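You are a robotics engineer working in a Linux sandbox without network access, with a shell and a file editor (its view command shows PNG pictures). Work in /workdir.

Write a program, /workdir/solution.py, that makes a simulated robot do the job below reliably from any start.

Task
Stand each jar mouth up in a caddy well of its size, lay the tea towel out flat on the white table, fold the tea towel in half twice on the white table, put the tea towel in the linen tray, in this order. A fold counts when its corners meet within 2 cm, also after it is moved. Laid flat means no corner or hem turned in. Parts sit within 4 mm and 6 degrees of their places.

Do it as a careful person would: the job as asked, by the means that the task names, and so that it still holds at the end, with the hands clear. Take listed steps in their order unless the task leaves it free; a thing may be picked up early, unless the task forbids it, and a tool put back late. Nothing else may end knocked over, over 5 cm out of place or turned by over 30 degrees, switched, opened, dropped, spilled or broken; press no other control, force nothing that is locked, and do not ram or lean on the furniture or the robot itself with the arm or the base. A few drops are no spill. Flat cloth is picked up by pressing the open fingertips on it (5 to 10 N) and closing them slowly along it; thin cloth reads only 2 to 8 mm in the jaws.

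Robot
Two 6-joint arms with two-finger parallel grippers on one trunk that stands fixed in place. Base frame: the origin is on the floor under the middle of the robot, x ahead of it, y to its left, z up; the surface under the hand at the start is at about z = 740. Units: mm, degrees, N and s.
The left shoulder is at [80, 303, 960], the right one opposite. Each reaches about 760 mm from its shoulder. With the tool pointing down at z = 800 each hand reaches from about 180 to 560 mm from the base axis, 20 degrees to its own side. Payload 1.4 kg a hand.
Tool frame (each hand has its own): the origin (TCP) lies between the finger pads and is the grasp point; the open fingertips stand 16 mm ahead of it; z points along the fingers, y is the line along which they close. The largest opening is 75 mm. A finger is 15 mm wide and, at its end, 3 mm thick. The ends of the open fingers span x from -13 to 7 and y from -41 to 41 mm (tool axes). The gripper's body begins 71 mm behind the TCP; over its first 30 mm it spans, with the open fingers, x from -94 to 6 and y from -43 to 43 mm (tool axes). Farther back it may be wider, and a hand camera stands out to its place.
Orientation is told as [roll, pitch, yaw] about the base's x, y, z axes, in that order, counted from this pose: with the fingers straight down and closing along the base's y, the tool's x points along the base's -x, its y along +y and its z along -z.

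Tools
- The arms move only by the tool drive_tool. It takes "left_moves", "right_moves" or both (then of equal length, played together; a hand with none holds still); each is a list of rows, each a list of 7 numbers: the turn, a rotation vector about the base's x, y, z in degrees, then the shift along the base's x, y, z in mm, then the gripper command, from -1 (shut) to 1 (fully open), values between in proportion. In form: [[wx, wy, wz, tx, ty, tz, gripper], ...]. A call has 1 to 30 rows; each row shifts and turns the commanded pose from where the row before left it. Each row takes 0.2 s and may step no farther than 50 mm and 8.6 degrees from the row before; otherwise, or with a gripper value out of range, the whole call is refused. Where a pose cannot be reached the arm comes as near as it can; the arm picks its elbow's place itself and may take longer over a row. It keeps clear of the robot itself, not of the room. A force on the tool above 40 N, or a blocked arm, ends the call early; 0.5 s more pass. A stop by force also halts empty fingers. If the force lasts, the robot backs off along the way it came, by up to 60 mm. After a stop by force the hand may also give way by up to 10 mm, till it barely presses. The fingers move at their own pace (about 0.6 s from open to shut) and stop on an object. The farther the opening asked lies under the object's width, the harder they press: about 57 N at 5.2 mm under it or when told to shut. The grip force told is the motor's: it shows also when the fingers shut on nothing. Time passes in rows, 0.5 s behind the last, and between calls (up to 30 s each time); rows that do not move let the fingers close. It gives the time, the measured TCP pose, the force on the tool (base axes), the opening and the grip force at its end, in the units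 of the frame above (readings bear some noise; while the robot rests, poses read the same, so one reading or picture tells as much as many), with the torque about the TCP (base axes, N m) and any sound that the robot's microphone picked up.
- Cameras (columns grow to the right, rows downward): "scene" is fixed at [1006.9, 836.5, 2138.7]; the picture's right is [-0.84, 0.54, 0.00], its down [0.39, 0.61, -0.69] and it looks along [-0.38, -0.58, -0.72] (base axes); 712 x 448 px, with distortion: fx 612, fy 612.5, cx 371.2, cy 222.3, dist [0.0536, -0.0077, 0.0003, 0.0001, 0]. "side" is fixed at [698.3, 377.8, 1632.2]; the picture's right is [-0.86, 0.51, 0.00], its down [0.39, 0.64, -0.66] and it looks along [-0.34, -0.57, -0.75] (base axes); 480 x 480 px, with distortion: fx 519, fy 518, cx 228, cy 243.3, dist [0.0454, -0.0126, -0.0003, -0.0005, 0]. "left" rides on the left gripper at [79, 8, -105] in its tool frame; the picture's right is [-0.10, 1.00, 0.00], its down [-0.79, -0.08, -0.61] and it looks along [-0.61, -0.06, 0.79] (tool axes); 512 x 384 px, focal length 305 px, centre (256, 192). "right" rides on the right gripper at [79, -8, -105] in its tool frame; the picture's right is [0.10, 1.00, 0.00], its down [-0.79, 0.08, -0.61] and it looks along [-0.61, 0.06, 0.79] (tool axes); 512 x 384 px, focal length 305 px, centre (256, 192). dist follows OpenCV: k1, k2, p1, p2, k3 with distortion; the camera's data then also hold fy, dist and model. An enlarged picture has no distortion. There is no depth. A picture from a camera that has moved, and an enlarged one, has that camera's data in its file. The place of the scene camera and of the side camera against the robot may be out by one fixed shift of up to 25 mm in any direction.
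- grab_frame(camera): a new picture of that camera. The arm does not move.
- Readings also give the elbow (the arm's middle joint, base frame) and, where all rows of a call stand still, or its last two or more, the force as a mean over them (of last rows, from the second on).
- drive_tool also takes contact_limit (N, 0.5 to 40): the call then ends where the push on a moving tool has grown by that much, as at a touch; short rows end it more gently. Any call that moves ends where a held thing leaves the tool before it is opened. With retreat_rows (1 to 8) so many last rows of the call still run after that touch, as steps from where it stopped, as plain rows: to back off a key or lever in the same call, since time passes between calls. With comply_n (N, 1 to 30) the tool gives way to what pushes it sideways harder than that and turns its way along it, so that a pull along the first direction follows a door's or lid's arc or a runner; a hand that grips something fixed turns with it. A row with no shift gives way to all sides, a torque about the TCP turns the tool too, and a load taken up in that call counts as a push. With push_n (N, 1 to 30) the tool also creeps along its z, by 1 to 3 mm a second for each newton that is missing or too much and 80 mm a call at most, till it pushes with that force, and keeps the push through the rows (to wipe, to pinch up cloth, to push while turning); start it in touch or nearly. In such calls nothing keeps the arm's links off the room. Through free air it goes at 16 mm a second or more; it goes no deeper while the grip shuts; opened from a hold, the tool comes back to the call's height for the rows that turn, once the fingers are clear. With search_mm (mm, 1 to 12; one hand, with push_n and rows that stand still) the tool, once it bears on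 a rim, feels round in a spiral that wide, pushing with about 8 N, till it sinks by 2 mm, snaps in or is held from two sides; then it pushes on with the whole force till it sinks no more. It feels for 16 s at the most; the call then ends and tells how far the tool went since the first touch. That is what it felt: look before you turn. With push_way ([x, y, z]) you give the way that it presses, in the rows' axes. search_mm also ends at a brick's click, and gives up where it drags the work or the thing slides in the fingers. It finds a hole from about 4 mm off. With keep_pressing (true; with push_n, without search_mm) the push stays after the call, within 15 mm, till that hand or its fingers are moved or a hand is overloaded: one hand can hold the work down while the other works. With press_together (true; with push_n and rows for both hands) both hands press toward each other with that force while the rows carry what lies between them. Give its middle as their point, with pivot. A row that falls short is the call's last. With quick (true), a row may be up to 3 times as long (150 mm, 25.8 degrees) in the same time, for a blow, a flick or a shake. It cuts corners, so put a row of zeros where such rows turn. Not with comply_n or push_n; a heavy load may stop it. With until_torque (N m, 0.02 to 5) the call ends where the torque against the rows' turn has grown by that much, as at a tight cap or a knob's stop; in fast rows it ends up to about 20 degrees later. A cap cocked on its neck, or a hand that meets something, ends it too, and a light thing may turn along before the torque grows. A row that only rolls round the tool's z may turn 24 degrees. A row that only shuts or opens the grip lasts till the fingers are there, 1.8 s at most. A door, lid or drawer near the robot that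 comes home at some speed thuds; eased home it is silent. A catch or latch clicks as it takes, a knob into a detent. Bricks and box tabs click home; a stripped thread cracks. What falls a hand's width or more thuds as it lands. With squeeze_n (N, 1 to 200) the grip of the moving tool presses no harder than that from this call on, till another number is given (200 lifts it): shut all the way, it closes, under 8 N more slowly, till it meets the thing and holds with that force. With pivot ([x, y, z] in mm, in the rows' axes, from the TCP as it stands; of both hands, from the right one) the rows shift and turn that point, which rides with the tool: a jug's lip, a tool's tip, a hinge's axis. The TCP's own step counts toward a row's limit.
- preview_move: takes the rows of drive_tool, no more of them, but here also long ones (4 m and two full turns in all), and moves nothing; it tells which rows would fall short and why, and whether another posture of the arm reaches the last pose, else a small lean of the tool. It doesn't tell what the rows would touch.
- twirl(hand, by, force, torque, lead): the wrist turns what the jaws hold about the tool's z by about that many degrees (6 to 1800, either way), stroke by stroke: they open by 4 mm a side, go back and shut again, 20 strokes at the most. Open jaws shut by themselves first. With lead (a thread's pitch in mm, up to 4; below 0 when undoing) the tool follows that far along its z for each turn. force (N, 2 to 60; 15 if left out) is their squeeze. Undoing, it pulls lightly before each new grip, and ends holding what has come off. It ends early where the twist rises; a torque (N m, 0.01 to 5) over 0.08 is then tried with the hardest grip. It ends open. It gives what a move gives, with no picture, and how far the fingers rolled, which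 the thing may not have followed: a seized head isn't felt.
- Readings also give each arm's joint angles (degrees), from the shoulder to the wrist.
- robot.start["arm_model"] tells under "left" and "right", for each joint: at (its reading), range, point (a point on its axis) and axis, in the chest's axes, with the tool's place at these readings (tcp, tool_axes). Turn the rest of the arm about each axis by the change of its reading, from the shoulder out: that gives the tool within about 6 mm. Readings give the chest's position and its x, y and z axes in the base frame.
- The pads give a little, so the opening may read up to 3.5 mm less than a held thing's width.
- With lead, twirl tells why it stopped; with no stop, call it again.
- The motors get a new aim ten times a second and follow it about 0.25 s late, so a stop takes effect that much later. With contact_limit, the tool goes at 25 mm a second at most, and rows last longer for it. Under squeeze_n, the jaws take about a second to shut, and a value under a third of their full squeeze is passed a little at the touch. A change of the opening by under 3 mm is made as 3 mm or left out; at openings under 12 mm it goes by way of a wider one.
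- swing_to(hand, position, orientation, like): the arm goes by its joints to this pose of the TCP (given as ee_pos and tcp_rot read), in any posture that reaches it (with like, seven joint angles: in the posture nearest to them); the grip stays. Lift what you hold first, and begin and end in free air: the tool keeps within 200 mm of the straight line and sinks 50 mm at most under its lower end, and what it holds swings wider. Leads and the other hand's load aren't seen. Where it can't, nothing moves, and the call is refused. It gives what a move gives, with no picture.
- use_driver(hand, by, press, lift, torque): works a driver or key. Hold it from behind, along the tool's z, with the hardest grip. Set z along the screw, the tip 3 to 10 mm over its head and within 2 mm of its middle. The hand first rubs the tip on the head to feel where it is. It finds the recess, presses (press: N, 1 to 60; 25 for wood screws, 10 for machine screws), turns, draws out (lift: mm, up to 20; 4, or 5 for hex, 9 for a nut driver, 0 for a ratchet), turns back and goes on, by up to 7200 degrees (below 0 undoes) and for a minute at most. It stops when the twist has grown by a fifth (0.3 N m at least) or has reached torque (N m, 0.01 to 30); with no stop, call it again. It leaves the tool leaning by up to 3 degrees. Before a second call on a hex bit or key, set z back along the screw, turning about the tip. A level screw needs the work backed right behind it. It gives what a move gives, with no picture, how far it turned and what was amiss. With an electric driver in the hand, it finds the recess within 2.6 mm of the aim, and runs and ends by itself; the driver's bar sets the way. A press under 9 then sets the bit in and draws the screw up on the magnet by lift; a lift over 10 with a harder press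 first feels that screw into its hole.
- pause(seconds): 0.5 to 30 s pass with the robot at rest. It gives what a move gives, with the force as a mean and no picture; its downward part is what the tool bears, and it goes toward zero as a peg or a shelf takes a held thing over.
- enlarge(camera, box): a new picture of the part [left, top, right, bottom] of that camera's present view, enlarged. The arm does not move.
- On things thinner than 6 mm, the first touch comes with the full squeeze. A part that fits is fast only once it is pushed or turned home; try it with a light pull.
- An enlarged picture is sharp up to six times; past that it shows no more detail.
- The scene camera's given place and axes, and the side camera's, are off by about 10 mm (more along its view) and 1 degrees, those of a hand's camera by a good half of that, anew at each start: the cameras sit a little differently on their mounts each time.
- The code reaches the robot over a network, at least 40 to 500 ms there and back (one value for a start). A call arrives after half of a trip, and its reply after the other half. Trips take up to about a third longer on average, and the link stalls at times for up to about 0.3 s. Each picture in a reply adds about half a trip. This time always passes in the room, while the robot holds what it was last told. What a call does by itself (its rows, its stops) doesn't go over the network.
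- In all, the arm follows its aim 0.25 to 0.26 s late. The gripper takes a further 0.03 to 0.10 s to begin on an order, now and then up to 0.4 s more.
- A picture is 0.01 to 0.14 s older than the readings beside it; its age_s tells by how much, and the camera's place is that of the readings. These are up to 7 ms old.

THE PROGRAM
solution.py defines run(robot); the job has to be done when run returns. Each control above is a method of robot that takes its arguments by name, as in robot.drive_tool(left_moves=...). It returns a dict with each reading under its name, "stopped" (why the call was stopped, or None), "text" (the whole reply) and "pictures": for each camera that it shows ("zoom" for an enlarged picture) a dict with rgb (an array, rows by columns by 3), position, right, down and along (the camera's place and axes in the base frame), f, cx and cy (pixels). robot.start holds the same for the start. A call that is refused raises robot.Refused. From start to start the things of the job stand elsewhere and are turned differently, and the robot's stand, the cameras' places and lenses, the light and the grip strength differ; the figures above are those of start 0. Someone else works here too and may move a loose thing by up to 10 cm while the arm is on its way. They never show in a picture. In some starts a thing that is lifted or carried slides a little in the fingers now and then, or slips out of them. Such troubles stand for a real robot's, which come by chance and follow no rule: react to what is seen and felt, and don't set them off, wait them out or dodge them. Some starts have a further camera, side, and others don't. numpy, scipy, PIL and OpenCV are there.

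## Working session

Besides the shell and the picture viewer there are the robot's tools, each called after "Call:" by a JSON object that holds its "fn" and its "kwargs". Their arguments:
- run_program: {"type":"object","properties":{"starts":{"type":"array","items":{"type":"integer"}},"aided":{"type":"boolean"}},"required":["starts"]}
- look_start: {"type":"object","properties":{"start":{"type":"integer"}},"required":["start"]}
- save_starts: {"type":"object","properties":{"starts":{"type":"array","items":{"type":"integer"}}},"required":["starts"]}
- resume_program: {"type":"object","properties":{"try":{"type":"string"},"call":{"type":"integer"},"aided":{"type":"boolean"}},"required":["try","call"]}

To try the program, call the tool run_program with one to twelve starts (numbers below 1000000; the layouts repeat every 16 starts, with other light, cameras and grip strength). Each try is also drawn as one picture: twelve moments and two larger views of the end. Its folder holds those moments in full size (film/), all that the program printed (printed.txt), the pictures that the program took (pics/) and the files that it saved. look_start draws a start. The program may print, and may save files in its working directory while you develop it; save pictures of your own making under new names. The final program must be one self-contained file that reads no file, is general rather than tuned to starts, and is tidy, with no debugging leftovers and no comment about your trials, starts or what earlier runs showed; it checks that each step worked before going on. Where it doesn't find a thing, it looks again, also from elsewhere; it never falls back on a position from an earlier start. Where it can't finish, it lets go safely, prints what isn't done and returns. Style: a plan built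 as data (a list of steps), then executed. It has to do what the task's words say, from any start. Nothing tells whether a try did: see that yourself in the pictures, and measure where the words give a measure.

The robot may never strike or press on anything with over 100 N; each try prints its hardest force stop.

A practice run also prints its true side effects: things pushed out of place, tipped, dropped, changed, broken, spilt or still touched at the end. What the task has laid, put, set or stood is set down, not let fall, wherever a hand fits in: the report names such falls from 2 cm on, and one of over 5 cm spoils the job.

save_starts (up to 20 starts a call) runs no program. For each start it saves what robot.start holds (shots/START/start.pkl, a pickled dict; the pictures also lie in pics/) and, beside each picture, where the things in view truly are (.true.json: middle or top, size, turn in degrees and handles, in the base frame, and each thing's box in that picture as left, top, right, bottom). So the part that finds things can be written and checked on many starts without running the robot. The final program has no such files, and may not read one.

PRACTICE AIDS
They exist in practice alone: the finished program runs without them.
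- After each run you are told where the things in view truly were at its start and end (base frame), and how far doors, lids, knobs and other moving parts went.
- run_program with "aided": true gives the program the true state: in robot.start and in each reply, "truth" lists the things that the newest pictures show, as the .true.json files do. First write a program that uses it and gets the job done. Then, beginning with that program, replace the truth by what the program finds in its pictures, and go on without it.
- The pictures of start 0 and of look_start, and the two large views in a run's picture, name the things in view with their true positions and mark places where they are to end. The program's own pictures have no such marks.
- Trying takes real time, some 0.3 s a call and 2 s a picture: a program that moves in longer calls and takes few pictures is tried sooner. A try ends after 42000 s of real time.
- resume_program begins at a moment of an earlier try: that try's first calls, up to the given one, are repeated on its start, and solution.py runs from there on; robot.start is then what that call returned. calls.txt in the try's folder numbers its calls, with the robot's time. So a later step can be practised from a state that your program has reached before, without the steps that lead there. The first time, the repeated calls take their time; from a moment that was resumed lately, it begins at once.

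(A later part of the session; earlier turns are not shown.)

```bash
cd /workdir; python3 - <<'E'
s=open('src/40_find.py').read()
s=s[:s.index("def edge_map")]
s=s.replace('''    def to_room(self, cells):
        return self.origin''','''    def shown(self, view, z):
        """Which cells a view shows at height z."""
        return (self.map(view, view.unhidden(), z) > 0.9) & (view.depth(at_height(self.points, z)) > 50)

    def merge(self, views, z, feature):
        """The mean of a feature of the mapped pictures; steep views count most."""
        total = weight = 0.0
        for view in views:
            scale = self.cell * view.focal / max(view.position[2] - z, 200)
            colours = self.map(view, blur(view.rgb, max(0.6, 0.25 * scale)), z)
            steepness = unit(view.position - at_height(self.points, z))[..., 2]
            share = np.float32(cv2.erode(np.uint8(self.shown(view, z)), disc(2)) * steepness)
            total, weight = total + share * feature(colours), weight + share
        return total / (weight + 0.2)

    def to_room(self, cells):
        return self.origin''')
s+='''def best_rectangle(grid, evidence, half, allowed):
    """The score and place of the oblong whose sides have most `evidence(outward normal)`."""
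    middle, size = (len(allowed) - 1) / 2, allowed.shape
    reach, best = np.round(half / grid.cell).astype(int), (-np.inf, None)
    for degrees in np.arange(0, 180, grid.cell / half[0] / DEG):
        warp = cv2.getRotationMatrix2D((middle, middle), degrees, 1)
        axes, score = turn_about(2, degrees * DEG)[:2, :2], 0
        for axis, way in itertools.product((0, 1), (1, -1)):
            side = cv2.blur(cv2.warpAffine(evidence(np.float32(way * axes[:, axis])), warp, size),
                            tuple(np.roll([1, 2 * reach[1 - axis] - 3], axis).tolist()))
            score = score + np.sqrt(np.maximum(np.roll(side, -way * reach[axis], 1 - axis), 0)) / 4
        _, peak, _, cell = cv2.minMaxLoc(score * cv2.warpAffine(np.float32(allowed), warp, size))
        if peak > best[0]:
            best = (peak, [*grid.to_room(middle + axes @ (np.array(cell) - middle)), degrees * DEG])
    return best


def find_table(views, caddy):
    """The white table is the bright oblong that the caddy stands on or at."""
    def slope(colours):
        slopes = np.array(np.gradient(blur(np.log(colours[..., 1:].mean(axis=2) + 20), 0.8))[::-1])
        return slopes / (np.hypot(*slopes) + 0.04)

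    grid = Grid(caddy.middle, 1150, 8)
    slopes = grid.merge(views, TABLE_Z, slope)
    near_caddy = norm(grid.points - caddy.middle[:2]) < norm(TABLE_HALF) + 80
    return best_rectangle(grid, lambda normal: -np.tensordot(normal, slopes, 1), TABLE_HALF, near_caddy)


def find_tray(views, table, caddy):
    """The tray's walls show as a dark, colourless frame."""
    def dark_line(colours):
        shade = np.log(colours + 20)
        tint = shade[..., 2] - shade[..., 0]
        coloured = cv2.dilate(np.uint8(abs(tint - cv2.blur(tint, (41, 41))) > 0.2), disc(3))
        depth = cv2.morphologyEx(shade[..., 1], cv2.MORPH_BLACKHAT, disc(7))
        return np.clip(depth / 0.4 - 0.15, 0, 1) * (1 - coloured)

    grid = Grid(table.middle, 600, 4)
    lines = grid.merge(views, (TRAY_TOP + TRAY_FLOOR) / 2, dark_line)
    lines *= (table.outside(grid.points) < -4) & (caddy.outside(grid.points) > 25)
    return best_rectangle(grid, lambda normal: lines, TRAY_HALF - 2, table.outside(grid.points) < -30)


'''
open('src/40_find.py','w').write(s)
s=open('src/10_arm.py').read()
s=s.replace("min(axis=-1) - 70","min(axis=-1) - 80")
open('src/10_arm.py','w').write(s)
E
python3 build.py x_calib.py; sed -i 's/find_tray(vs,tab)/find_tray(vs,tab,st.room.caddy)/; /^a=state/d; /^for q in/d' dev/t8.py; python3 dev/t8.py
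```

```text
1187 lines
0 0.55 0.39 2.3s [-1.05  7.08 -0.87] [-12.44   3.5  268.93]
1 0.67 0.82 2.2s [-7.42 -5.7  -0.85] [ -8.17 -11.12 268.46]
2 0.70 0.78 2.3s [3.78 3.57 0.28] [ 5.62 -7.76 89.61]
3 0.58 0.72 2.5s [-6.27  3.57  1.15] [ 1.32 -6.56 91.3 ]
4 0.66 0.84 2.3s [-0.48 -5.1  -0.08] [  1.74 -10.98  91.08]
5 0.72 0.85 2.2s [  3.91 -16.83   0.33] [ 5.22 -3.89 91.67]
6 0.54 0.79 2.0s [ 9.28  0.8  -0.49] [ 5.18 -4.53 90.67]
8 0.54 0.80 2.2s [ 0.52 -1.69  0.2 ] [-1.49 -2.38 90.35]
10 0.63 0.79 2.2s [-7.35 -4.83  0.2 ] [ 0.94 -3.44 89.34]
11 0.65 0.78 2.1s [ -4.41 -19.17   2.02] [-2.49 -3.78 90.34]
13 0.58 0.49 2.2s [ 0.98 12.6  -0.73] [ -7.03   3.37 270.27]
15 0.57 0.79 2.4s [ 1.08 -2.16 -0.11] [-1.63 -6.56 90.23]
```

```bash
cd /workdir; cat >> dev/lg.py <<'E'
def logviews(run,st):
    """all pictures of a run as Views under st's calibration"""
    import sol
    out={}
    for i,(n,k,r) in enumerate(load(run)):
        if 'left_ee_pos' in r:
            for a in st.arms:
                old=a.read; a.take(r); a.sense=np.where(abs(a.read-old)>0.002,np.sign(a.read-old),a.sense)
        if n in('grab_frame','enlarge'): out[i]=sol.View(st.cameras[k['camera']],list(r['pictures'].values())[0],st.arms); out[i].truth=r.get('truth')
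    return out
E
cat > dev/t9.py <<'E'
from lg import *
from sol import *
from mont import mont
import truth
ims=[]
for s in (11,13,2,10,0):
    st=state(f'006_start{s}')[0]; f,ang=to_mine(st,s); V=logviews(f'006_start{s}',st)
    for size in (42,56):
      best=[]
      for t in truth.things(s):
        if 'washed' not in t['name'] or t['size'][1]!=size: continue
        c=f(t['centre'])
        for i,v in V.items():
            px=v.project(np.array([c-50*UP,c+55*UP]))
            if v.depth(c)>50 and (px>30).all() and (px<v.size-30).all() and sample(v.unhidden(),px).min()>0: best.append((v.scale(c)*(1-unit(v.position-c)[2]),i,c))
      _,i,c=max(best,key=lambda b:b[0]); v=V[i]
      side=unit(np.cross(UP,v.position-c)); u,z=np.meshgrid(np.arange(-45,45,.25),np.arange(110,-15,-.25))
      im=sample(v.rgb,v.project(at_height(c,740)+u[...,None]*side+z[...,None]*UP),0)[...,::-1].copy()
      for zz in range(0,110,10): cv2.line(im,(0,(110-zz)*4),(12,(110-zz)*4),(0,0,255),1)
      for uu in range(-40,50,10): cv2.line(im,((45+uu)*4,0),((45+uu)*4,12),(0,0,255),1)
      cv2.putText(im,'%d/%d el%.0f'%(s,i,np.arcsin(unit(v.position-c)[2])/DEG),(20,490),0,.6,(0,0,255),1)
      ims.append(im)
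mont(ims,5,'/workdir/view/a.png',500)
E
python3 dev/t9.py
```

```text
(no output)
```

View /workdir/view/a.png

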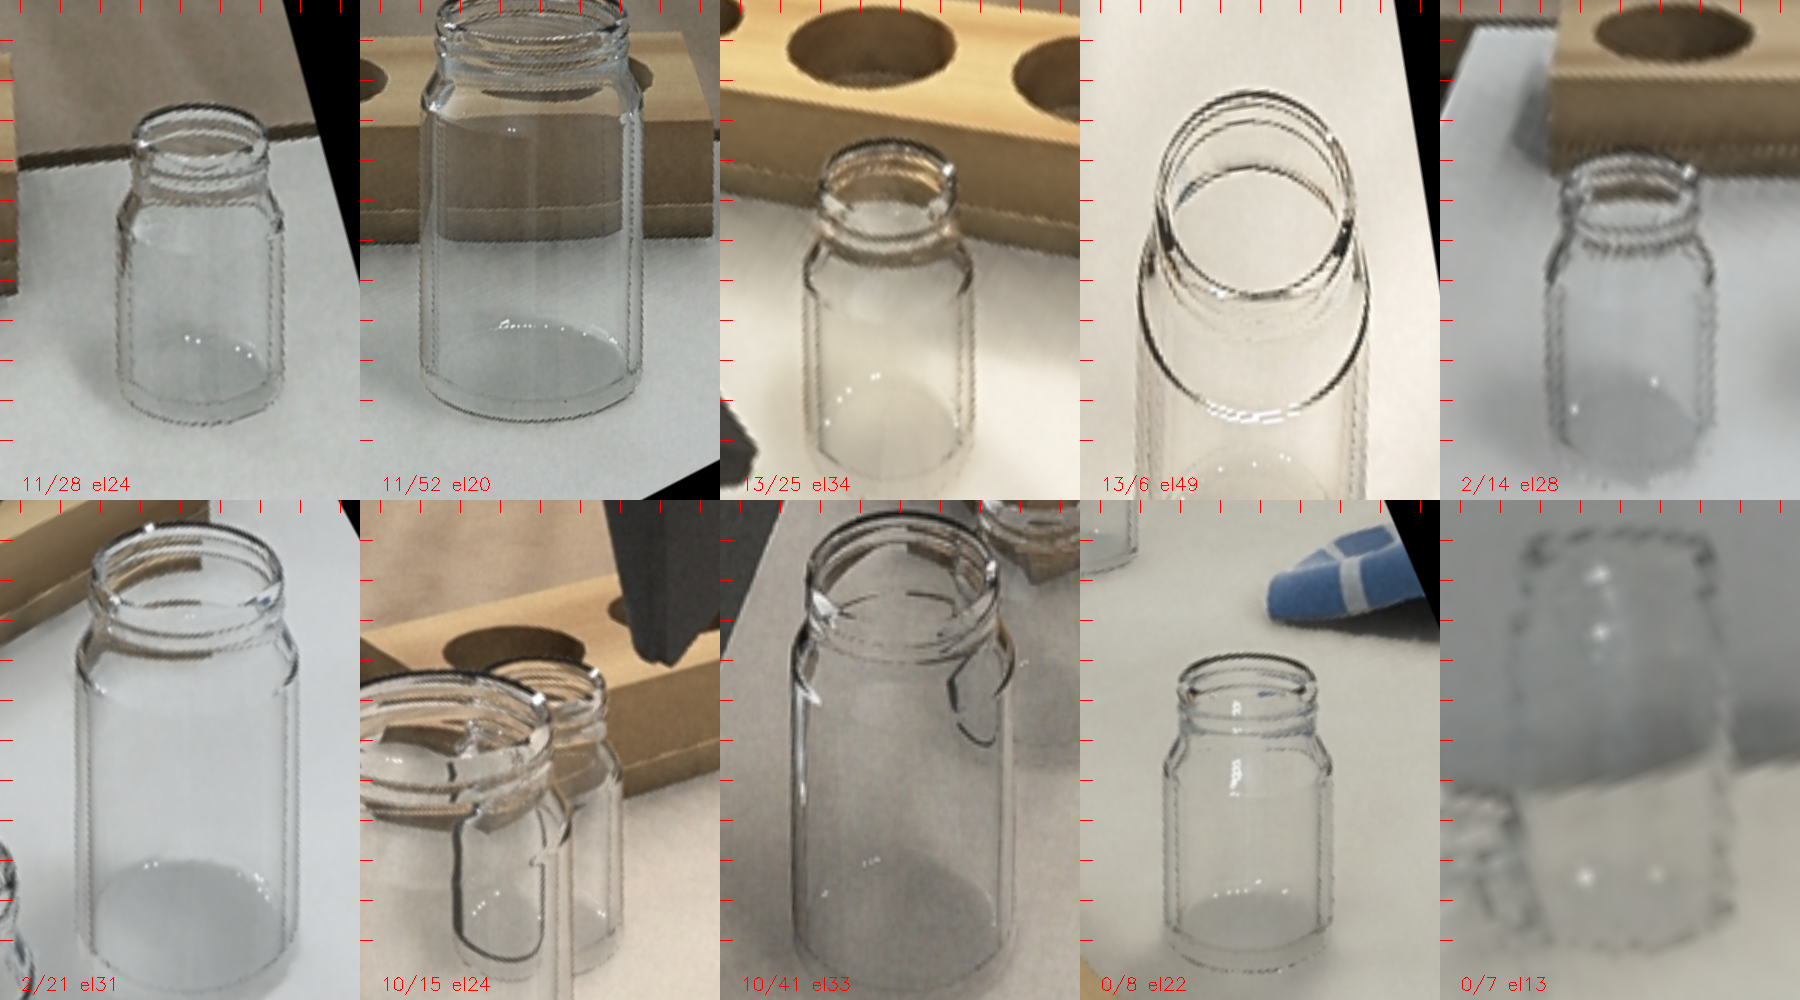

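```bash
cd /workdir
cat > dev/t10.py <<'E'
from lg import *
import sol
from sol import *
import truth,time
sol.SEEN_FINGERTIPS[:,0]=4.0
sol.MOUNT_SPREAD[:3]=[5,4,6]
M=[]
for s in ALL:
    st,views,fixed,sweep=state(f'006_start{s}'); cal=st.calibration
    cal.sightings=[x for x in cal.sightings if not x[1] or abs(x[1][0][3])<1.7]; cal.solve()
    fx=[v.refresh() for v in fixed if v.camera in st.fixed][:2]; views=[v.refresh() for v in views if abs(v.posture[0][3])<1.7]
    sc,pl=find_table(fx+views,st.room.caddy); tab=cal.add_landmark(Landmark.table(pl))
    n0=len(cal.sightings); got=[]
    for reach in (22,8):
        del cal.sightings[n0:]
        got.append(sum(len(cal.register(v.refresh(),[tab],reach)) for v in fx+sweep)); cal.solve()
    f,ang=to_mine(st,s)
    tt={t['name']:t for t in truth.things(s)}.get('white table',dict(top=[323,-373,740],yaw=45))
    c=truth.things(s)[0]
    print(s,'%.2f'%sc,got,'rms %.2f'%cal.misses.std(),'table',(tab.place-[*f(tt['top'])[:2],tt['yaw']*DEG+ang])/[1,1,DEG],'caddy dr %.1f dyaw %.2f'%(norm(st.room.caddy.middle[:2])-norm(c['centre'][:2]),wrap(st.room.caddy.place[2]-ang-(c['yaw']+90)*DEG)/DEG),end=' ')
    M+=[np.r_[a.mount_error[:3],a.mount_error[3:]/DEG] for a in st.arms]
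    cost=[]
    for dz in (-6,-3,0,3,6):
        for a in st.arms: a.base[2]=960+dz
        cal.solve(); cost.append((cal.misses**2).sum()+sum(((v/sp)**2).sum() for v,sp in cal.unknowns if sp is not None))
    print(np.round(cost))
M=np.array(M); print(M[::2].mean(0),M[1::2].mean(0),M.std(0))
E
python3 dev/t10.py
```

```text
0 0.60 [8, 6] rms 1.28 table [-0.58 10.54 -0.9 ] caddy dr -10.1 dyaw -0.45 [228. 223. 226. 235. 248.]
1 0.68 [10, 9] rms 1.60 table [-10.35   8.64  -1.34] caddy dr 1.2 dyaw -1.54 [428. 421. 416. 415. 417.]
2 0.73 [10, 9] rms 1.27 table [-0.84  8.57  0.49] caddy dr 0.5 dyaw 0.63 [268. 258. 255. 258. 267.]
3 0.60 [10, 10] rms 1.43 table [-8.22  8.49 -0.4 ] caddy dr -4.8 dyaw 0.04 [353. 353. 355. 361. 368.]
4 0.67 [10, 10] rms 1.54 table [-9.86  5.02 -0.92] caddy dr 1.7 dyaw -0.67 [418. 406. 400. 400. 404.]
5 0.77 [9, 10] rms 1.28 table [4.48 2.35 0.71] caddy dr 4.6 dyaw 0.13 [289. 292. 300. 313. 329.]
6 0.54 [9, 9] rms 1.22 table [ 6.01 10.69  0.46] caddy dr -1.2 dyaw 0.92 [267. 259. 260. 268. 284.]
8 0.49 [5, 4] rms 1.39 table [ -6.11 255.77  -0.98] caddy dr -0.2 dyaw -0.31 [259. 252. 248. 249. 255.]
10 0.67 [10, 9] rms 1.39 table [-5.48  7.47 -0.39] caddy dr 3.4 dyaw 0.39 [347. 344. 347. 354. 366.]
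11 0.67 [9, 8] rms 1.41 table [-11.94   4.8   -1.07] caddy dr -4.9 dyaw -1.02 [302. 304. 308. 314. 322.]
13 0.51 [5, 5] rms 1.56 table [ 3.01  5.52 -0.59] caddy dr -4.7 dyaw -0.70 [418. 406. 400. 400. 405.]
15 0.64 [9, 9] rms 1.29 table [10.13 -4.03  0.16] caddy dr -2.8 dyaw -0.38 [241. 241. 245. 251. 261.]
[-0.21  1.79 -0.89  0.25  0.18 -0.08] [-0.61  0.29 -0.53  0.05  0.07 -0.05] [4.19 2.99 5.4  0.34 0.21 0.19]
```

```bash
cd /workdir; cat > dev/t11.py <<'E'
from lg import *
import sol
from sol import *
import truth,time
from mont import mont
sol.SEEN_FINGERTIPS[:,0]=4.0
sol.MOUNT_SPREAD[:3]=[5,4,6]
ims=[]
for s in (1,4,11):
    st,views,fixed,sweep=state(f'006_start{s}'); cal=st.calibration
    cal.sightings=[x for x in cal.sightings if not x[1] or abs(x[1][0][3])<1.7]; cal.solve()
    fx=[v.refresh() for v in fixed if v.camera in st.fixed][:2]
    sc,pl=find_table(fx+sweep,st.room.caddy); tab=cal.add_landmark(Landmark.table(pl))
    for v in fx[:1]+sweep[1:2]+sweep[5:6]:
        v.refresh(); m=match_outline(v,tab,20*v.scale(tab.middle)); im=cv2.resize(v.rgb[...,::-1],None,fx=2,fy=2,interpolation=cv2.INTER_CUBIC)
        for L in (tab,st.room.caddy):
            for o in L.outlines:
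                for p in v.project(L.to_room(o.points)): cv2.circle(im,tuple(np.clip(p*2+.5,-99,5000).round().astype(int)),1,(0,0,255),-1)
        ims.append(im)
mont(ims,3,'/workdir/view/a.png',480)
E
python3 dev/t11.py
```

```text
(no output)
```

View /workdir/view/a.png

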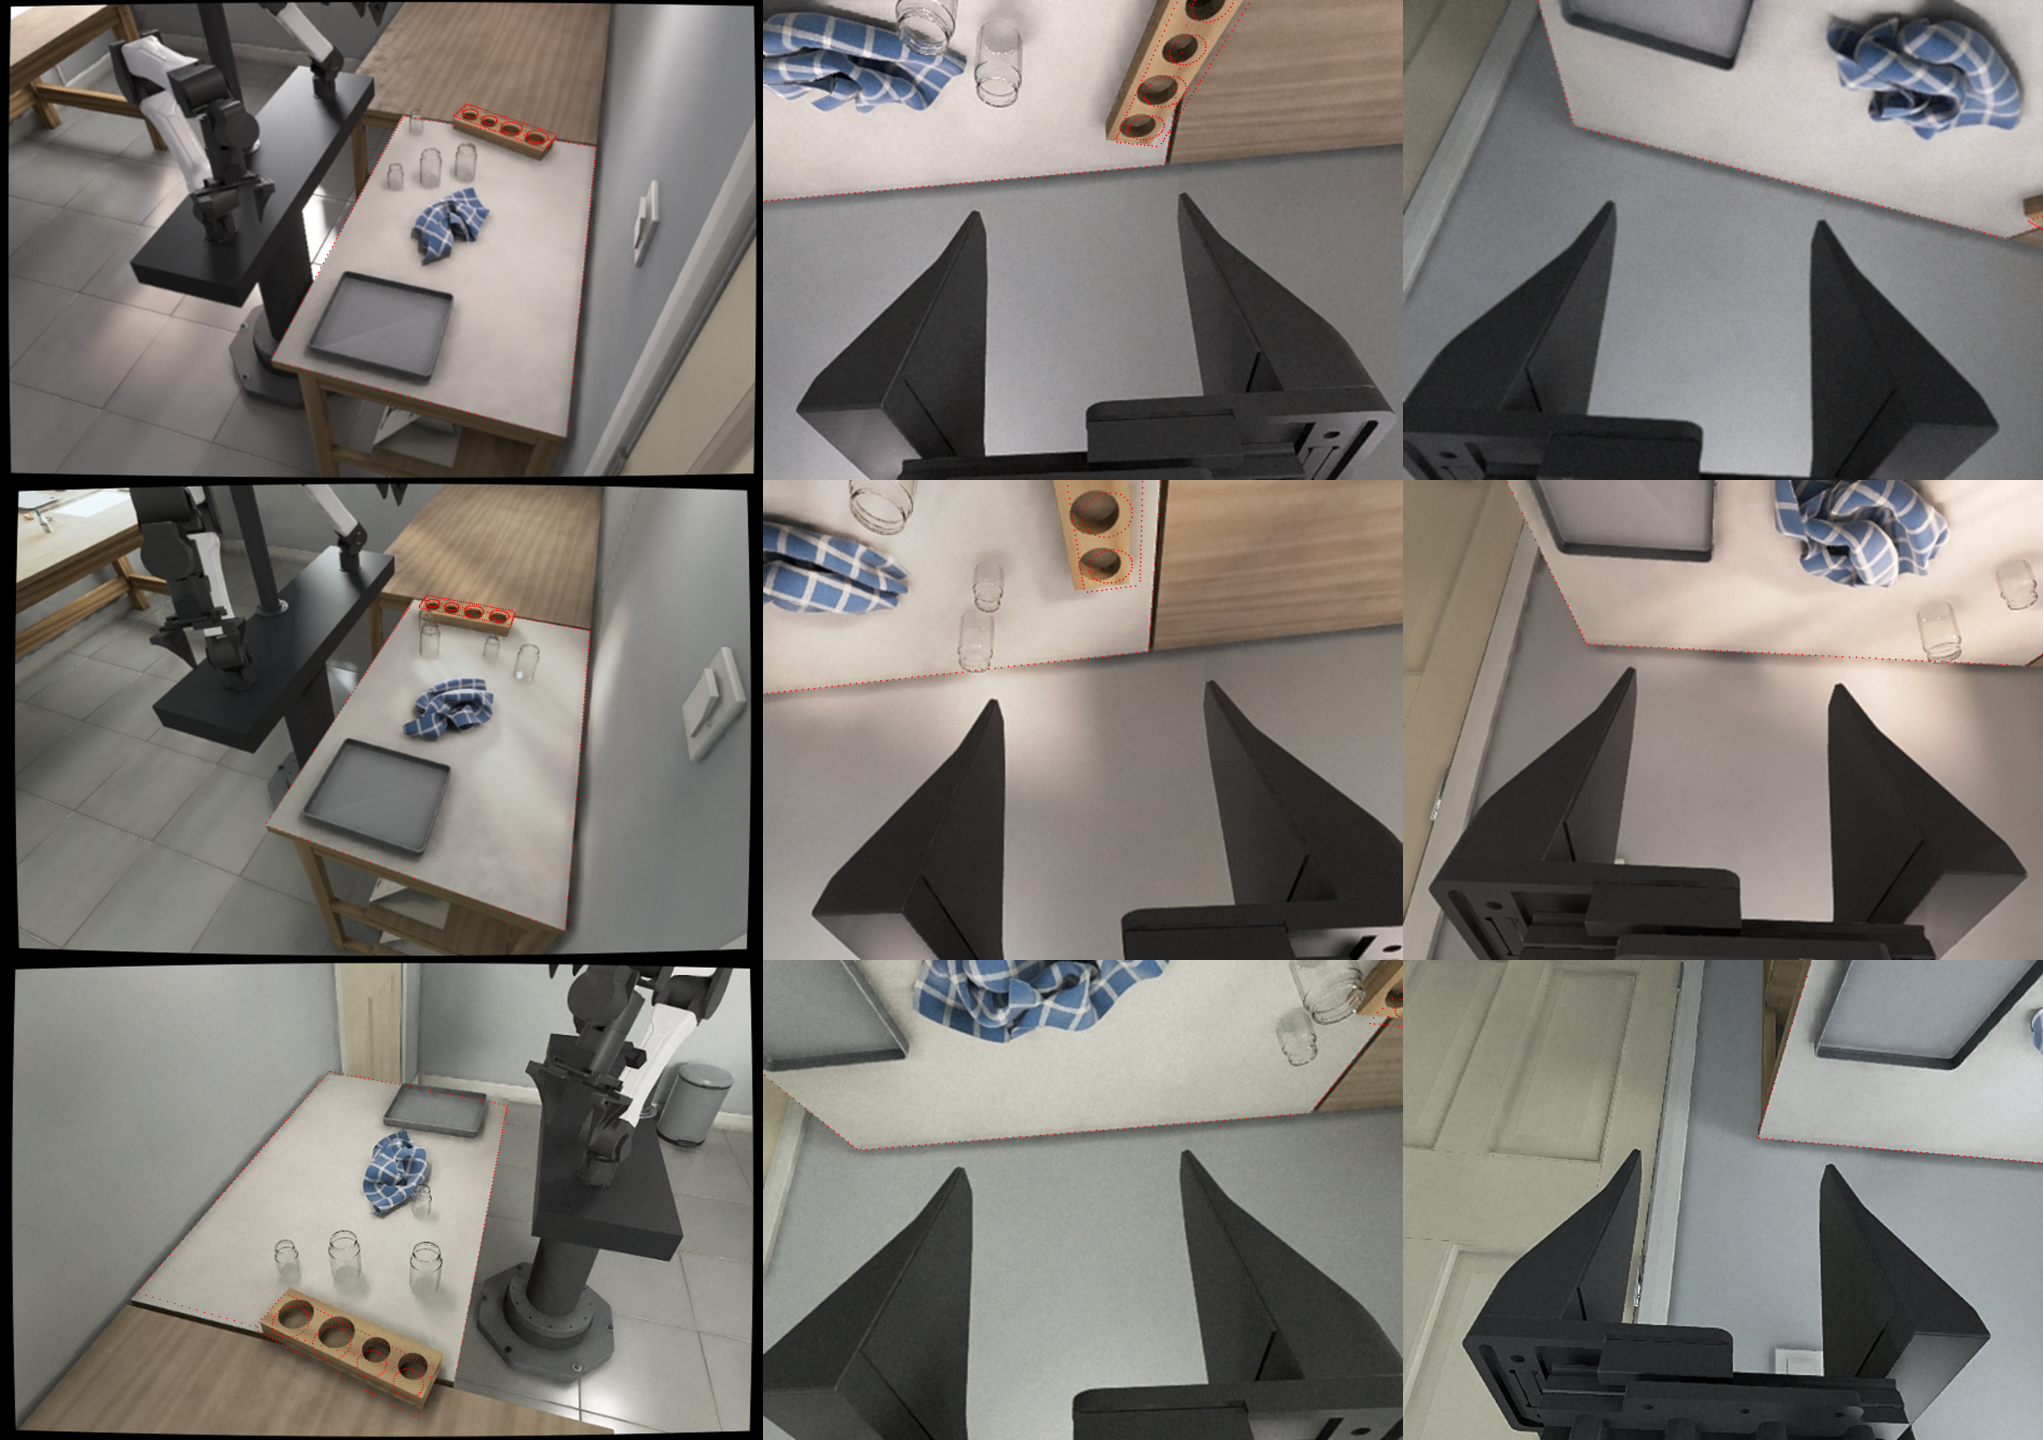

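```bash
cd /workdir; cat > dev/t12.py <<'E'
from lg import *
import sol
from sol import *
import truth,time
sol.SEEN_FINGERTIPS[:,0]=4.0
sol.MOUNT_SPREAD[:3]=[5,4,6]
sizes=[(450,280),(455,280),(460,280),(465,280),(470,280),(460,275),(460,285),(460,290)]
C=[];E=[]
for s in ALL:
    st,views,fixed,sweep=state(f'006_start{s}'); cal=st.calibration
    cal.sightings=[x for x in cal.sightings if not x[1] or abs(x[1][0][3])<1.7]; cal.solve()
    fx=[v.refresh() for v in fixed if v.camera in st.fixed][:2]; [v.refresh() for v in sweep]
    sol.TABLE_HALF[:]=455,280
    sc,pl=find_table(fx+sweep,st.room.caddy); tab=cal.add_landmark(Landmark.table(pl))
    n0=len(cal.sightings); c=[];e=[]
    for size in sizes:
        sol.TABLE_HALF[:]=size; tab.outlines=Landmark.table(pl).outlines
        for reach in (22,10):
            del cal.sightings[n0:]
            got=sum(len(cal.register(v.refresh(),[tab,st.room.caddy],reach)) for v in fx+sweep); cal.solve()
        c.append(np.sqrt((cal.misses**2).mean()))
        f,ang=to_mine(st,s); tt={t['name']:t for t in truth.things(s)}.get('white table',dict(top=[323,-373,740],yaw=45))
        T=Landmark.table([*tt['top'][:2],tt['yaw']*DEG]); cc=truth.things(s)[0]
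        e.append((tab.to_own(st.room.caddy.middle)-T.to_own(np.array(cc['centre'])))[:2])
    print(s,np.array(c)); C.append(c);E.append(e)
print(np.mean(C,0)); print(np.mean(E,0).T,np.std(E,0).T)
E
python3 dev/t12.py
```

```text
0 [1.47 1.47 1.45 1.35 1.38 1.26 1.33 1.24]
1 [1.69 1.68 1.64 1.62 1.53 1.48 1.41 1.22]
2 [1.32 1.25 1.21 1.15 0.87 1.19 1.2  1.03]
3 [1.5  1.52 1.52 1.53 1.57 1.65 1.24 0.98]
4 [1.56 1.59 1.59 1.64 1.62 1.54 1.48 1.27]
5 [1.3  1.3  1.28 1.16 1.2  1.11 1.28 1.11]
6 [1.37 1.19 1.2  1.16 1.18 1.16 1.19 1.1 ]
8 [1.37 1.31 1.28 1.25 1.37 1.23 1.19 1.15]
10 [1.38 1.41 1.39 1.35 1.46 1.19 1.27 1.16]
11 [1.44 1.49 1.48 1.46 1.52 1.64 1.29 1.18]
13 [1.57 1.54 1.51 1.47 1.47 1.69 1.35 1.16]
15 [1.23 1.24 1.12 1.14 1.22 1.19 1.04 1.06]
[1.43 1.42 1.39 1.36 1.37 1.36 1.27 1.14]
[[-10.07  -7.7   -4.55  -0.23   3.81  -4.22  -4.63  -4.77]
 [ -1.22  -0.16   1.02   2.54   3.     7.91  -1.06  -0.77]] [[8.9  6.01 0.97 0.51 1.45 1.51 0.9  0.93]
 [2.43 3.27 3.71 4.61 5.32 7.56 1.53 0.45]]
```

```bash
cd /workdir; sed -i 's/TABLE_HALF = np.array(\[455.0, 280.0\])/TABLE_HALF = np.array([465.0, 290.0])/; s/MOUNT_SPREAD = np.array(\[4, 4, 5,/MOUNT_SPREAD = np.array([5, 4, 6,/; s/SEEN_FINGERTIPS = np.array(\[\[0.0, -39.0, 16.0\], \[0.0, 39.0, 16.0\]\])/SEEN_FINGERTIPS = np.array([[4.0, -39.0, 16.0], [4.0, 39.0, 16.0]])/' src/35_calib.py
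sed -i 's/gaps.append(self.before_wall(points) - 10)/gaps.append(self.before_wall(points))/' src/45_room.py
cat > src/42_jars_see.py <<'E'
# ------------------------------------------------------------------------------------ seeing jars

@dataclass(frozen=True)
class JarKind:
    name: str
    radius: float
    height: float

    @property
    def shoulder(self):
        return self.height - 22

    @property
    def rings(self):
        """Height and radius of the dark rings that the glass shows at its lip and its shoulder."""
        return (self.height - 1.5, self.radius - 4.7), (self.shoulder + 1, self.radius - 1)


JAR_KINDS = (JarKind("small", 21.0, 66.0), JarKind("large", 28.0, 94.0))


@dataclass(eq=False)
class Jar:
    kind: JarKind
    foot: np.ndarray
    well: int = None

    @property
    def top(self):
        return self.foot[2] + self.kind.height


def dark_lines(view, point, tolerance):
    """How much each pixel lies on, or within `tolerance` mm of, a thin dark line near a point."""
    scale = view.scale(point)
    shade = np.log(blur(view.rgb, max(0.5, 0.3 * scale)).mean(axis=2) + 20)
    depth = cv2.morphologyEx(shade, cv2.MORPH_BLACKHAT, disc(max(2, 2.2 * scale)))
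    depth = np.maximum(depth - 1.5 * np.median(depth), 0)
    lines = blur(depth / (depth + 0.12), max(0.5, tolerance * scale))
    return np.where(view.unhidden() > 0, lines, np.float32(np.nan))


def jar_lines(kind, foot, eye, axes=np.eye(3)):
    """The dark lines of a jar as seen from `eye`, from its foot: points and their weights."""
    toward = (eye - foot) @ axes
    angles = np.arange(0, 2 * np.pi, np.pi / 14)
    graze = np.arccos(min(kind.radius / norm(toward[:2]), 1))
    (lip, lip_radius), (shoulder, shoulder_radius) = kind.rings
    parts = [at_height(lip_radius * heading(angles), lip),
             at_height(shoulder_radius * heading(bearing(toward) + np.linspace(-1.8, 1.8, 16)), shoulder)]
    parts += [(kind.radius - 0.8) * heading(bearing(toward) + way * graze)
              + np.linspace(4, shoulder, 12)[:, None] * UP for way in (1, -1)]
    return np.vstack(parts) @ axes.T


def jar_scores(view, lines, kind, feet, axes=np.eye(3)):
    """How well jars at these places, all near each other, match a view, and the share of them in sight."""
    points = jar_lines(kind, feet.mean(axis=0), view.position, axes)
    values = sample(lines, view.project(feet[:, None] + points))
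    return np.nan_to_num(values).mean(axis=1), np.isfinite(values).mean(axis=1)


def square_steps(reach, step):
    steps = np.arange(-round(reach / step), round(reach / step) + 1) * step
    return at_height(np.stack(np.meshgrid(steps, steps), axis=-1).reshape(-1, 2), 0.0)


def fit_jar(views, kind, foot, reach, tolerance):
    """The place near `foot` where an upright jar matches the views best, and how far it stands out."""
    maps = [(view, dark_lines(view, foot, tolerance)) for view in views]

    def scores(feet):
        total, shown = np.sum([jar_scores(view, lines, kind, feet) for view, lines in maps], axis=0)
        return total / (shown + 0.1)

    for span, step in ((reach, 1.5), (1.5, 0.25)):
        feet = foot + square_steps(span, step)
        foot = feet[scores(feet).argmax()]
    around = scores(foot + 9 * heading(np.arange(0, 2 * np.pi, np.pi / 8)))
    return foot, scores(foot[None])[0] - around.mean()


def jar_candidates(views, table, kind, count=8):
    """The places on or by the table where the views show most of a jar's lip and shoulder."""
    grid, score = Grid(table.middle, 600, 2), 0.0
    maps = [(view, dark_lines(view, view.on_plane(view.size / [2, 3], TABLE_Z), 1.5)) for view in views]
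    for (height, radius), share in zip(kind.rings, (1.0, 0.5)):
        total = weight = 0.0
        for view, lines in maps:
            mapped = grid.map(view, lines, TABLE_Z + height, np.nan)
            total, weight = total + np.nan_to_num(mapped), weight + np.isfinite(mapped)
        distance = norm(square_steps(radius + 12, grid.cell)) - radius
        ring, band = (np.exp(-0.5 * (distance / width) ** 2) for width in (1.5, 6.0))
        kernel = (ring / ring.sum() - band / band.sum()).reshape(round(len(ring) ** 0.5), -1)
        score = score + share * cv2.filter2D(np.float32(total / (weight + 0.5)), -1, kernel)
    score *= table.outside(grid.points) < 0
    peaks = score == cv2.dilate(score, disc(8))
    return at_height(grid.points[peaks][np.argsort(-score[peaks])[:count]], TABLE_Z)


E
python3 build.py x_calib.py
cat > dev/t13.py <<'E'
from lg import *
import sol
from sol import *
import truth,time
for s in ALL:
    st,views,fixed,sweep=state(f'006_start{s}'); cal=st.calibration
    cal.unknowns[2:4]=[(a.mount_error,MOUNT_SPREAD) for a in st.arms]
    cal.sightings=[x for x in cal.sightings if not x[1] or abs(x[1][0][3])<1.7]; cal.solve()
    fx=[v.refresh() for v in fixed if v.camera in st.fixed][:2]; [v.refresh() for v in sweep]
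    sc,pl=find_table(fx+sweep,st.room.caddy); tab=st.room.table=cal.add_landmark(Landmark.table(pl))
    n0=len(cal.sightings)
    for reach in (22,8):
        del cal.sightings[n0:]
        got=sum(len(cal.register(v.refresh(),[tab,st.room.caddy],reach)) for v in fx+sweep); cal.solve()
    vs=[v.refresh() for v in fx+sweep+views if not v.posture or abs(v.posture[0][3])<1.7]
    pickle.dump((st,vs),open(f'/workdir/runs/006_start{s}/state2.pk','wb'))
    tt={t['name']:t for t in truth.things(s)}.get('white table',dict(top=[323,-373,740],yaw=45)); T=Landmark.table([*tt['top'][:2],tt['yaw']*DEG])
    f=lambda p: tab.to_room(T.to_own(np.array(p,float)))
    print(s,'%.2f rms %.2f'%(sc,cal.misses.std()),'origin',f([0,0,0])[:2],'rot %.1f'%((tab.place[2]-T.place[2])/DEG),'caddy',(st.room.caddy.middle-f(truth.things(s)[0]['centre']))[:2])
    J=[(t['size'][1]/2,f(t['centre'])) for t in truth.things(s) if 'washed' in t['name']]
    t=time.time()
    for k in JAR_KINDS:
        o=[]
        for c in jar_candidates(vs,tab,k,6):
            near=[v for v in vs if np.isfinite(sample(v.rgb[...,0].astype(np.float32),v.project(c[None]+50*UP)))[0]]
            p,q=fit_jar(near,k,c,5,1.0); d=min([p[:2]-j[:2] for r,j in J if r==k.radius],key=norm)
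            o.append('%.3f%s'%(q,d.round(1) if norm(d)<10 else ''))
        print('   ',k.name,*o,'%.1fs'%(time.time()-t))
E
python3 dev/t13.py
```

```text
1287 lines
0 0.61 rms 1.11 origin [-8.04  6.6 ] rot 0.3 caddy [ 0.08 -0.95]
    small 0.145[-1.3 -3.3] 0.142[-0.9 -3.5] 0.045 0.103 0.100 0.079 3.2s
    large 0.172[-1.4 -4.6] 0.094[-0.4 -3.5] 0.089 0.087 0.029 0.023 6.1s
1 0.74 rms 1.09 origin [1.14 3.18] rot 0.3 caddy [ 0.79 -0.  ]
    small 0.159[ 0.6 -1. ] 0.114[1.3 2.3] 0.023 0.028 0.022 0.016 3.0s
    large 0.133[-0.4 -1.9] 0.120[-0.2 -1.3] 0.017 0.015 0.011 0.015 5.9s
2 0.74 rms 0.94 origin [ 1.11 -1.93] rot 0.5 caddy [ 0.97 -1.05]
    small 0.181[ 0. -2.] 0.146[-0.3 -1.6] 0.045 0.037 0.033 0.022 3.4s
    large 0.146[ 0.9 -2.4] 0.095[ 0.2 -2.1] 0.030 0.019 0.018 0.019 6.6s
3 0.68 rms 0.78 origin [ 2.08 -2.06] rot 1.6 caddy [ 0.44 -0.9 ]
    small 0.169[ 0.1 -1. ] 0.119[ 0.6 -1.2] 0.055 0.037 0.042 0.034 3.1s
    large 0.155[ 0.1 -1.8] 0.136[-0.4 -1.3] 0.031 0.011 0.014 0.015 5.9s
4 0.67 rms 1.04 origin [1.85 0.18] rot 0.6 caddy [-0.3   0.21]
    small 0.127[-1.  -1.2] 0.113[-0.4 -0. ] 0.035 0.031 0.021 0.021 3.1s
    large 0.148[-1.7 -2.3] 0.109[-0.3 -3.1] 0.033 0.017 0.018 0.010 6.1s
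5 0.76 rms 0.91 origin [ 7.16 -1.69] rot -2.3 caddy [-0.04 -0.29]
    small 0.136[-0.4 -1.1] 0.116[-0.9 -0.5] 0.043 0.040 0.020 0.031 2.7s
    large 0.123[0.1 0.9] 0.088[ 0.2 -0.5] 0.024 0.021 0.021 0.018 5.3s
6 0.52 rms 1.00 origin [ 1.13 -3.93] rot 1.4 caddy [ 1.24 -0.69]
    small 0.140[-0.1 -1.2] 0.140[ 0.3 -1.6] 0.020 0.044 0.048 0.030 2.9s
    large 0.143[ 1.2 -1.7] 0.115[ 0.6 -1.2] 0.021 0.014 0.018 0.018 5.4s
8 0.55 rms 1.04 origin [-3.27 -3.47] rot 1.1 caddy [ 0.21 -0.46]
    small 0.127[-0.6 -2.1] 0.081[ 0.1 -1.8] 0.049 0.023 0.029 0.018 3.4s
    large 0.103[-0.4  0.1] 0.095[-1.7 -1.6] 0.033 0.021 0.020 0.020 5.9s
10 0.69 rms 1.01 origin [1.17 0.52] rot 2.4 caddy [0.37 0.33]
    small 0.125[0.1 1.1] 0.091[-1.1 -0.9] 0.028 0.018 0.036 0.037 3.0s
    large 0.115[ 0.1 -0.5] 0.105[ 0.1 -0.4] 0.017 0.025 0.022 0.011 6.0s
11 0.71 rms 1.03 origin [-6.03  0.04] rot -0.9 caddy [ 0.76 -0.41]
    small 0.145[-1.7  9.5] 0.105[-1.8  0.6] 0.009 0.034 0.026 0.022 3.7s
    large 0.078[-1.3  0.1] 0.082[-0.6 -0. ] 0.016 0.028 0.038 0.024 8.5s
13 0.63 rms 1.13 origin [-2.3  8. ] rot -3.4 caddy [ 0.4  -0.83]
    small 0.160[-1.2 -1.7] 0.152[-0.7 -0.6] 0.030 0.041 0.036 0.038 3.0s
    large 0.138[-0.1 -1. ] 0.095[-0.5 -2.4] 0.041 0.031 0.054 0.006 6.0s
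15 0.58 rms 0.92 origin [-0.91 -3.06] rot -0.1 caddy [0.38 0.44]
    small 0.172[-0.1 -0.7] 0.200[-0.1 -1.7] 0.057 0.086 0.027 0.036 3.0s
    large 0.162[ 0.4 -1.1] 0.100[ 0.  -0.6] 0.039 0.049 0.024 0.054 6.0s
```

```bash
cd /workdir; cat > src/60_jar_plan.py <<'E'
# ------------------------------------------------------------------------------- planning the jars

GRIP_LEANS, GRIP_YAWS = np.arange(-10, 71, 5) * DEG, np.arange(-80, 81, 8) * DEG
JAR_HOVER, WELL_FLOOR = 65.0, TABLE_Z + 6


@dataclass
class Transfer:
    """How a jar gets to a well or, with no well, to a better place on the table."""
    jar: Jar
    well: int
    goal: np.ndarray
    arm: Arm
    lean: float
    pick_yaw: float
    place_yaw: float
    merit: float


def jar_opening(kind, spare):
    return min(2 * (kind.radius + spare), FULL_OPENING)


def jar_grip(arm, kind, foot, yaw, lean):
    """Joint angles that hold an upright jar by the top of its body, clear of the caddy's top."""
    tip_height = max(kind.shoulder - 26, CADDY_TOP - WELL_FLOOR + 4)
    height = tip_height + FINGERTIP[2] * np.cos(lean) + 3 * abs(np.sin(lean))
    return arm.inverse(foot + height[..., None] * UP, attitude(yaw, lean))


def well_foot(caddy, well):
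    return caddy.to_room(np.array([WELL_PLACES[well], 0, WELL_FLOOR]))


class JarPlanner:
    """Chooses the order, wells, arms and grips that keep farthest from everything else."""

    def __init__(self, station):
        self.arms, self.room = station.arms, station.room
        self.grips, self.gaps = cache(self.grips), cache(self.gaps)

    def grips(self, arm, kind, foot):
        """For every lean and yaw at a place: the yaws, the arm's balls and its fixed margin."""
        yaws = bearing(np.array(foot) - arm.base) + GRIP_YAWS
        low, high = (jar_grip(arm, kind, foot + rise * UP, yaws, GRIP_LEANS[:, None]) for rise in (0, JAR_HOVER))
        opening = jar_opening(kind, 10)
        margin = np.minimum(self.room.clearance(arm, low + 0, opening, self.room.jars, lift=12),
                            self.room.clearance(arm, high, opening, self.room.jars))
        slack = np.minimum(arm.slack(low), arm.slack(high)) / DEG
        return yaws, arm.balls(low, opening), np.minimum(margin - 5, np.where(slack > 0, 8 + 3 * slack, -50))

    def gaps(self, arm, kind, foot, other_kind, other_foot):
        centres, radii = self.grips(arm, kind, foot)[1]
        return (Jar(other_kind, np.array(other_foot)).distance(centres) - radii).min(axis=-1)

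    def merits(self, arm, kind, foot, others):
        margin = np.min([self.grips(arm, kind, foot)[2]]
                        + [self.gaps(arm, kind, foot, *other) for other in others], axis=0)
        return np.minimum(margin, 12 + margin / 5).clip(max=17) - 2 * GRIP_YAWS ** 2

    def transfer(self, feet, jar, well, goal):
        others, options = [(other.kind, foot) for other, foot in feet.items() if other is not jar], []
        for arm in self.arms:
            pick, place = (self.merits(arm, jar.kind, foot, others) for foot in (feet[jar], goal))
            merit = np.minimum(pick.max(axis=1), place.max(axis=1)) - 4 * abs(GRIP_LEANS - 20 * DEG)
            lean = merit.argmax()
            options.append(Transfer(jar, well, np.array(goal), arm, GRIP_LEANS[lean],
                                    self.grips(arm, jar.kind, feet[jar])[0][pick[lean].argmax()],
                                    self.grips(arm, jar.kind, goal)[0][place[lean].argmax()], merit[lean]))
        return max(options, key=lambda option: option.merit)

    def best_order(self, feet, jars, wells):
        """The best series of transfers and its cost, which is high where a margin is thin."""
        best = (np.inf if jars else 0.0, [])
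        for jar, well in itertools.product(jars, wells):
            if 0 < WELL_RADII[well] - jar.kind.radius < 4:
                goal = tuple(well_foot(self.room.caddy, well))
                first = self.transfer(feet, jar, well, goal)
                cost, rest = self.best_order({**feet, jar: goal}, [j for j in jars if j is not jar],
                                             [w for w in wells if w != well])
                cost += np.exp(-max(first.merit, -8) / 4) * (1 + 0.01 * len(jars))
                best = min(best, (cost, [first] + rest), key=lambda option: option[0])
        return best

    def next_transfer(self):
        jars = self.room.jars
        feet = {jar: tuple(jar.foot) for jar in jars}
        wells = [well for well in range(len(WELL_PLACES)) if all(jar.well != well for jar in jars)]
        order = self.best_order(feet, [jar for jar in jars if jar.well is None], wells)[1]
        return order


E
python3 - <<'E'
s=open('/workdir/src/45_room.py').read()
s=s.replace('''                gaps.append(outside_prism(norm(points[..., :2] - jar.foot[:2]) - jar.kind.radius,
                                          height - jar.top))
''','''                gaps.append(jar.distance(points))
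''')
s=s.replace('''ignore=()):
        """Distance from an arm to the nearest thing; its fingertips may touch the table."""
        centres, radii = arm.balls(joints, opening)
        over_table = centres[..., 2] - TABLE_Z + np.where(radii < 6, 25, 0)
        gaps = np.minimum(self.free_space(centres, ignore), over_table)
''','''ignore=(), lift=0.0):
        """Distance from an arm to the nearest thing.

        The fingertips may touch the table, and count as higher by `lift` against all else.
        """
        centres, radii = arm.balls(joints, opening)
        over_table = centres[..., 2] - TABLE_Z + np.where(radii < 6, 25, 0)
        gaps = np.minimum(self.free_space(centres + np.outer(radii < 9, lift * UP), ignore), over_table)
''')
i=s.index("def outside_prism"); j=s.index("class Room")
fn=s[i:j]; s=s[:i]+s[j:]
open('/workdir/src/45_room.py','w').write(s)
s=open('/workdir/src/00_head.py').read()
s=s.replace("from dataclasses import dataclass\n","from dataclasses import dataclass\nfrom functools import cache\n")+fn
open('/workdir/src/00_head.py','w').write(s)
s=open('/workdir/src/42_jars_see.py').read()
s=s.replace('''        return self.foot[2] + self.kind.height
''','''        return self.foot[2] + self.kind.height

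    def distance(self, points):
        return outside_prism(norm(points[..., :2] - self.foot[:2]) - self.kind.radius, points[..., 2] - self.top)
''')
open('/workdir/src/42_jars_see.py','w').write(s)
E
python3 build.py x_calib.py
cat > dev/t14.py <<'E'
from lg import *
from sol import *
import truth,time,types
def fake_station(s):
    r=types.SimpleNamespace(start=pickle.load(open(f'/workdir/shots/{s}/start.pkl','rb')))
    st=Station(r); T={t['name']:t for t in truth.things(s)}
    tt=T.get('white table',dict(top=[323,-373,740],yaw=45)); st.room.table=Landmark.table([*tt['top'][:2],tt['yaw']*DEG])
    c=T['jar caddy']; st.room.caddy=Landmark.caddy([*c['centre'][:2],(c['yaw']+90)*DEG])
    c=T.get('linen tray') or T['tray']; st.room.tray=Landmark.tray([*(c.get('centre') or c['top'])[:2],(c['yaw']+90)*DEG])
    st.room.jars=[Jar(JAR_KINDS[t['size'][1]>50],at_height(t['centre'],740)) for t in truth.things(s) if 'washed' in t['name']]
    return st
if __name__=='__main__':
  rng=np.random.default_rng(0)
  for s in range(16):
    st=fake_station(s); t=time.time(); o=JarPlanner(st).next_transfer()
    print(s,'%.1fs'%(time.time()-t),*['%s%s>%d %s l%.0f y%.0f/%.0f m%.0f |'%(x.jar.kind.name[0],x.jar.foot[:2].astype(int),x.well,x.arm.name[0],x.lean/DEG,x.pick_yaw/DEG,x.place_yaw/DEG,x.merit) for x in o])
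    ms=[]
    while len(ms)<10:
        st=fake_station(s); j=st.room.jars[rng.integers(4)]; j.foot+=rng.uniform(40,100)*heading(rng.uniform(0,7))
        if st.room.table.outside(j.foot)>-40 or st.room.free_space(j.foot+10*UP,[j])<j.kind.radius+10: continue
        ms.append(min(x.merit for x in JarPlanner(st).next_transfer()))
    print('    ',np.sort(ms).round())
E
python3 dev/t14.py
```

```text
1385 lines
0 0.5s l[ 567 -358]>3 r l30 y-7/21 m16 | l[ 333 -165]>2 l l35 y-60/-35 m16 | s[ 554 -207]>0 r l20 y11/42 m12 | s[418 -56]>1 l l20 y-45/-33 m12 |
     [12. 12. 12. 12. 12. 12. 12. 12. 12. 12.]
1 0.4s l[415 139]>3 l l35 y-16/6 m16 | s[315 358]>0 l l20 y53/18 m12 | s[332  94]>1 l l20 y-45/14 m12 | l[498 188]>2 l l20 y-14/-6 m17 |
     [12. 12. 12. 12. 12. 12. 12. 12. 12. 12.]
2 0.6s s[284 156]>1 l l20 y-73/7 m12 | l[714 223]>3 l l50 y-7/74 m12 | s[615 170]>0 l l25 y-13/6 m12 | l[373 167]>2 l l20 y-23/16 m17 |
     [11. 12. 12. 12. 12. 12. 12. 12. 12. 12.]
3 0.4s l[567 248]>3 l l20 y-6/20 m17 | s[464 206]>0 l l20 y-13/6 m12 | s[707 265]>1 l l45 y5/23 m11 | l[391  79]>2 l l20 y-34/9 m17 |
     [-24.  11.  11.  11.  11.  11.  11.  11.  11.  11.]
4 0.4s s[565 141]>1 l l20 y-17/0 m12 | l[668  85]>3 l l45 y-19/-32 m15 | l[395  97]>2 l l20 y-31/0 m17 | s[347 211]>0 l l20 y-49/-16 m12 |
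     [-10.  12.  12.  12.  12.  12.  12.  12.  12.  12.]
5 0.5s l[344  44]>3 l l20 y-42/-5 m17 | l[650  43]>2 l l45 y-24/-29 m15 | s[424 127]>0 l l20 y-25/-40 m12 | s[323 125]>1 l l20 y-50/-6 m12 |
     [12. 12. 12. 12. 12. 12. 12. 12. 12. 12.]
6 0.4s s[626 186]>0 l l30 y-19/11 m12 | l[604  61]>2 l l35 y-16/-3 m16 | l[440 172]>3 l l20 y-19/16 m17 | s[253 321]>1 l l0 y-74/17 m10 |
     [10. 10. 10. 10. 10. 10. 10. 10. 10. 12.]
7 0.4s l[555 117]>3 l l20 y-20/17 m17 | s[265 150]>0 r l50 y82/89 m11 | s[442 229]>1 l l20 y-11/46 m12 | l[334  50]>2 l l20 y-42/15 m17 |
     [11. 11. 11. 11. 11. 11. 11. 11. 11. 11.]
8 0.4s l[386 136]>2 l l20 y-27/7 m17 | l[287 123]>3 l l20 y-70/3 m16 | s[497 137]>0 l l20 y-20/42 m12 | s[636 160]>1 l l30 y-14/4 m12 |
     [11. 11. 12. 12. 12. 12. 12. 12. 12. 12.]
9 0.4s l[497 218]>3 l l20 y-11/9 m17 | s[348 146]>0 l l-10 y-28/62 m2 | s[639 257]>1 l l30 y-4/-51 m3 | l[301 229]>2 l l15 y-56/-2 m16 |
     [-2.  2.  2.  2.  2.  2.  2.  2.  2.  2.]
10 0.4s l[615 221]>2 l l25 y-8/20 m17 | s[363 144]>1 l l20 y-35/32 m12 | l[274 146]>3 l l20 y-76/23 m16 | s[292 236]>0 r l50 y67/71 m11 |
     [10. 11. 11. 11. 11. 11. 11. 11. 11. 11.]
11 0.5s l[483 574]>3 l l40 y41/41 m16 | s[590 592]>0 l l35 y29/60 m12 | s[389 367]>1 l l20 y12/30 m12 | l[337 562]>2 l l30 y43/15 m15 |
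     [ 4. 11. 12. 12. 12. 12. 12. 12. 12. 12.]
12 0.4s l[596 129]>2 l l25 y-18/13 m17 | l[217 225]>3 l l-10 y6/39 m6 | s[248 309]>1 l l-5 y-69/-15 m9 | s[354 231]>0 l l20 y-45/11 m12 |
     [6. 6. 6. 6. 6. 6. 6. 6. 6. 9.]
13 0.5s l[427 -33]>3 r l45 y36/-9 m15 | l[ 275 -242]>2 l l55 y-84/-18 m14 | s[ 547 -184]>0 r l30 y21/34 m12 | s[ 411 -172]>1 l l35 y-53/-31 m12 |
     [11. 12. 12. 12. 12. 12. 12. 12. 12. 12.]
14 0.4s l[315  99]>3 l l20 y-54/7 m17 | l[642 230]>2 l l30 y-7/9 m16 | s[413 204]>0 l l20 y-15/32 m12 | s[320 217]>1 l l20 y-50/12 m12 |
     [12. 12. 12. 12. 12. 12. 12. 12. 12. 12.]
15 0.5s l[560 179]>2 l l20 y-14/59 m16 | s[307 114]>0 l l20 y-61/-6 m12 | l[233  26]>3 l l-10 y-42/-36 m7 | s[216 122]>1 r l55 y150/56 m-7 |
     [-37. -21.  -7.  -7.  -7.  -7.  -7.  -7.  -7.   7.]
```

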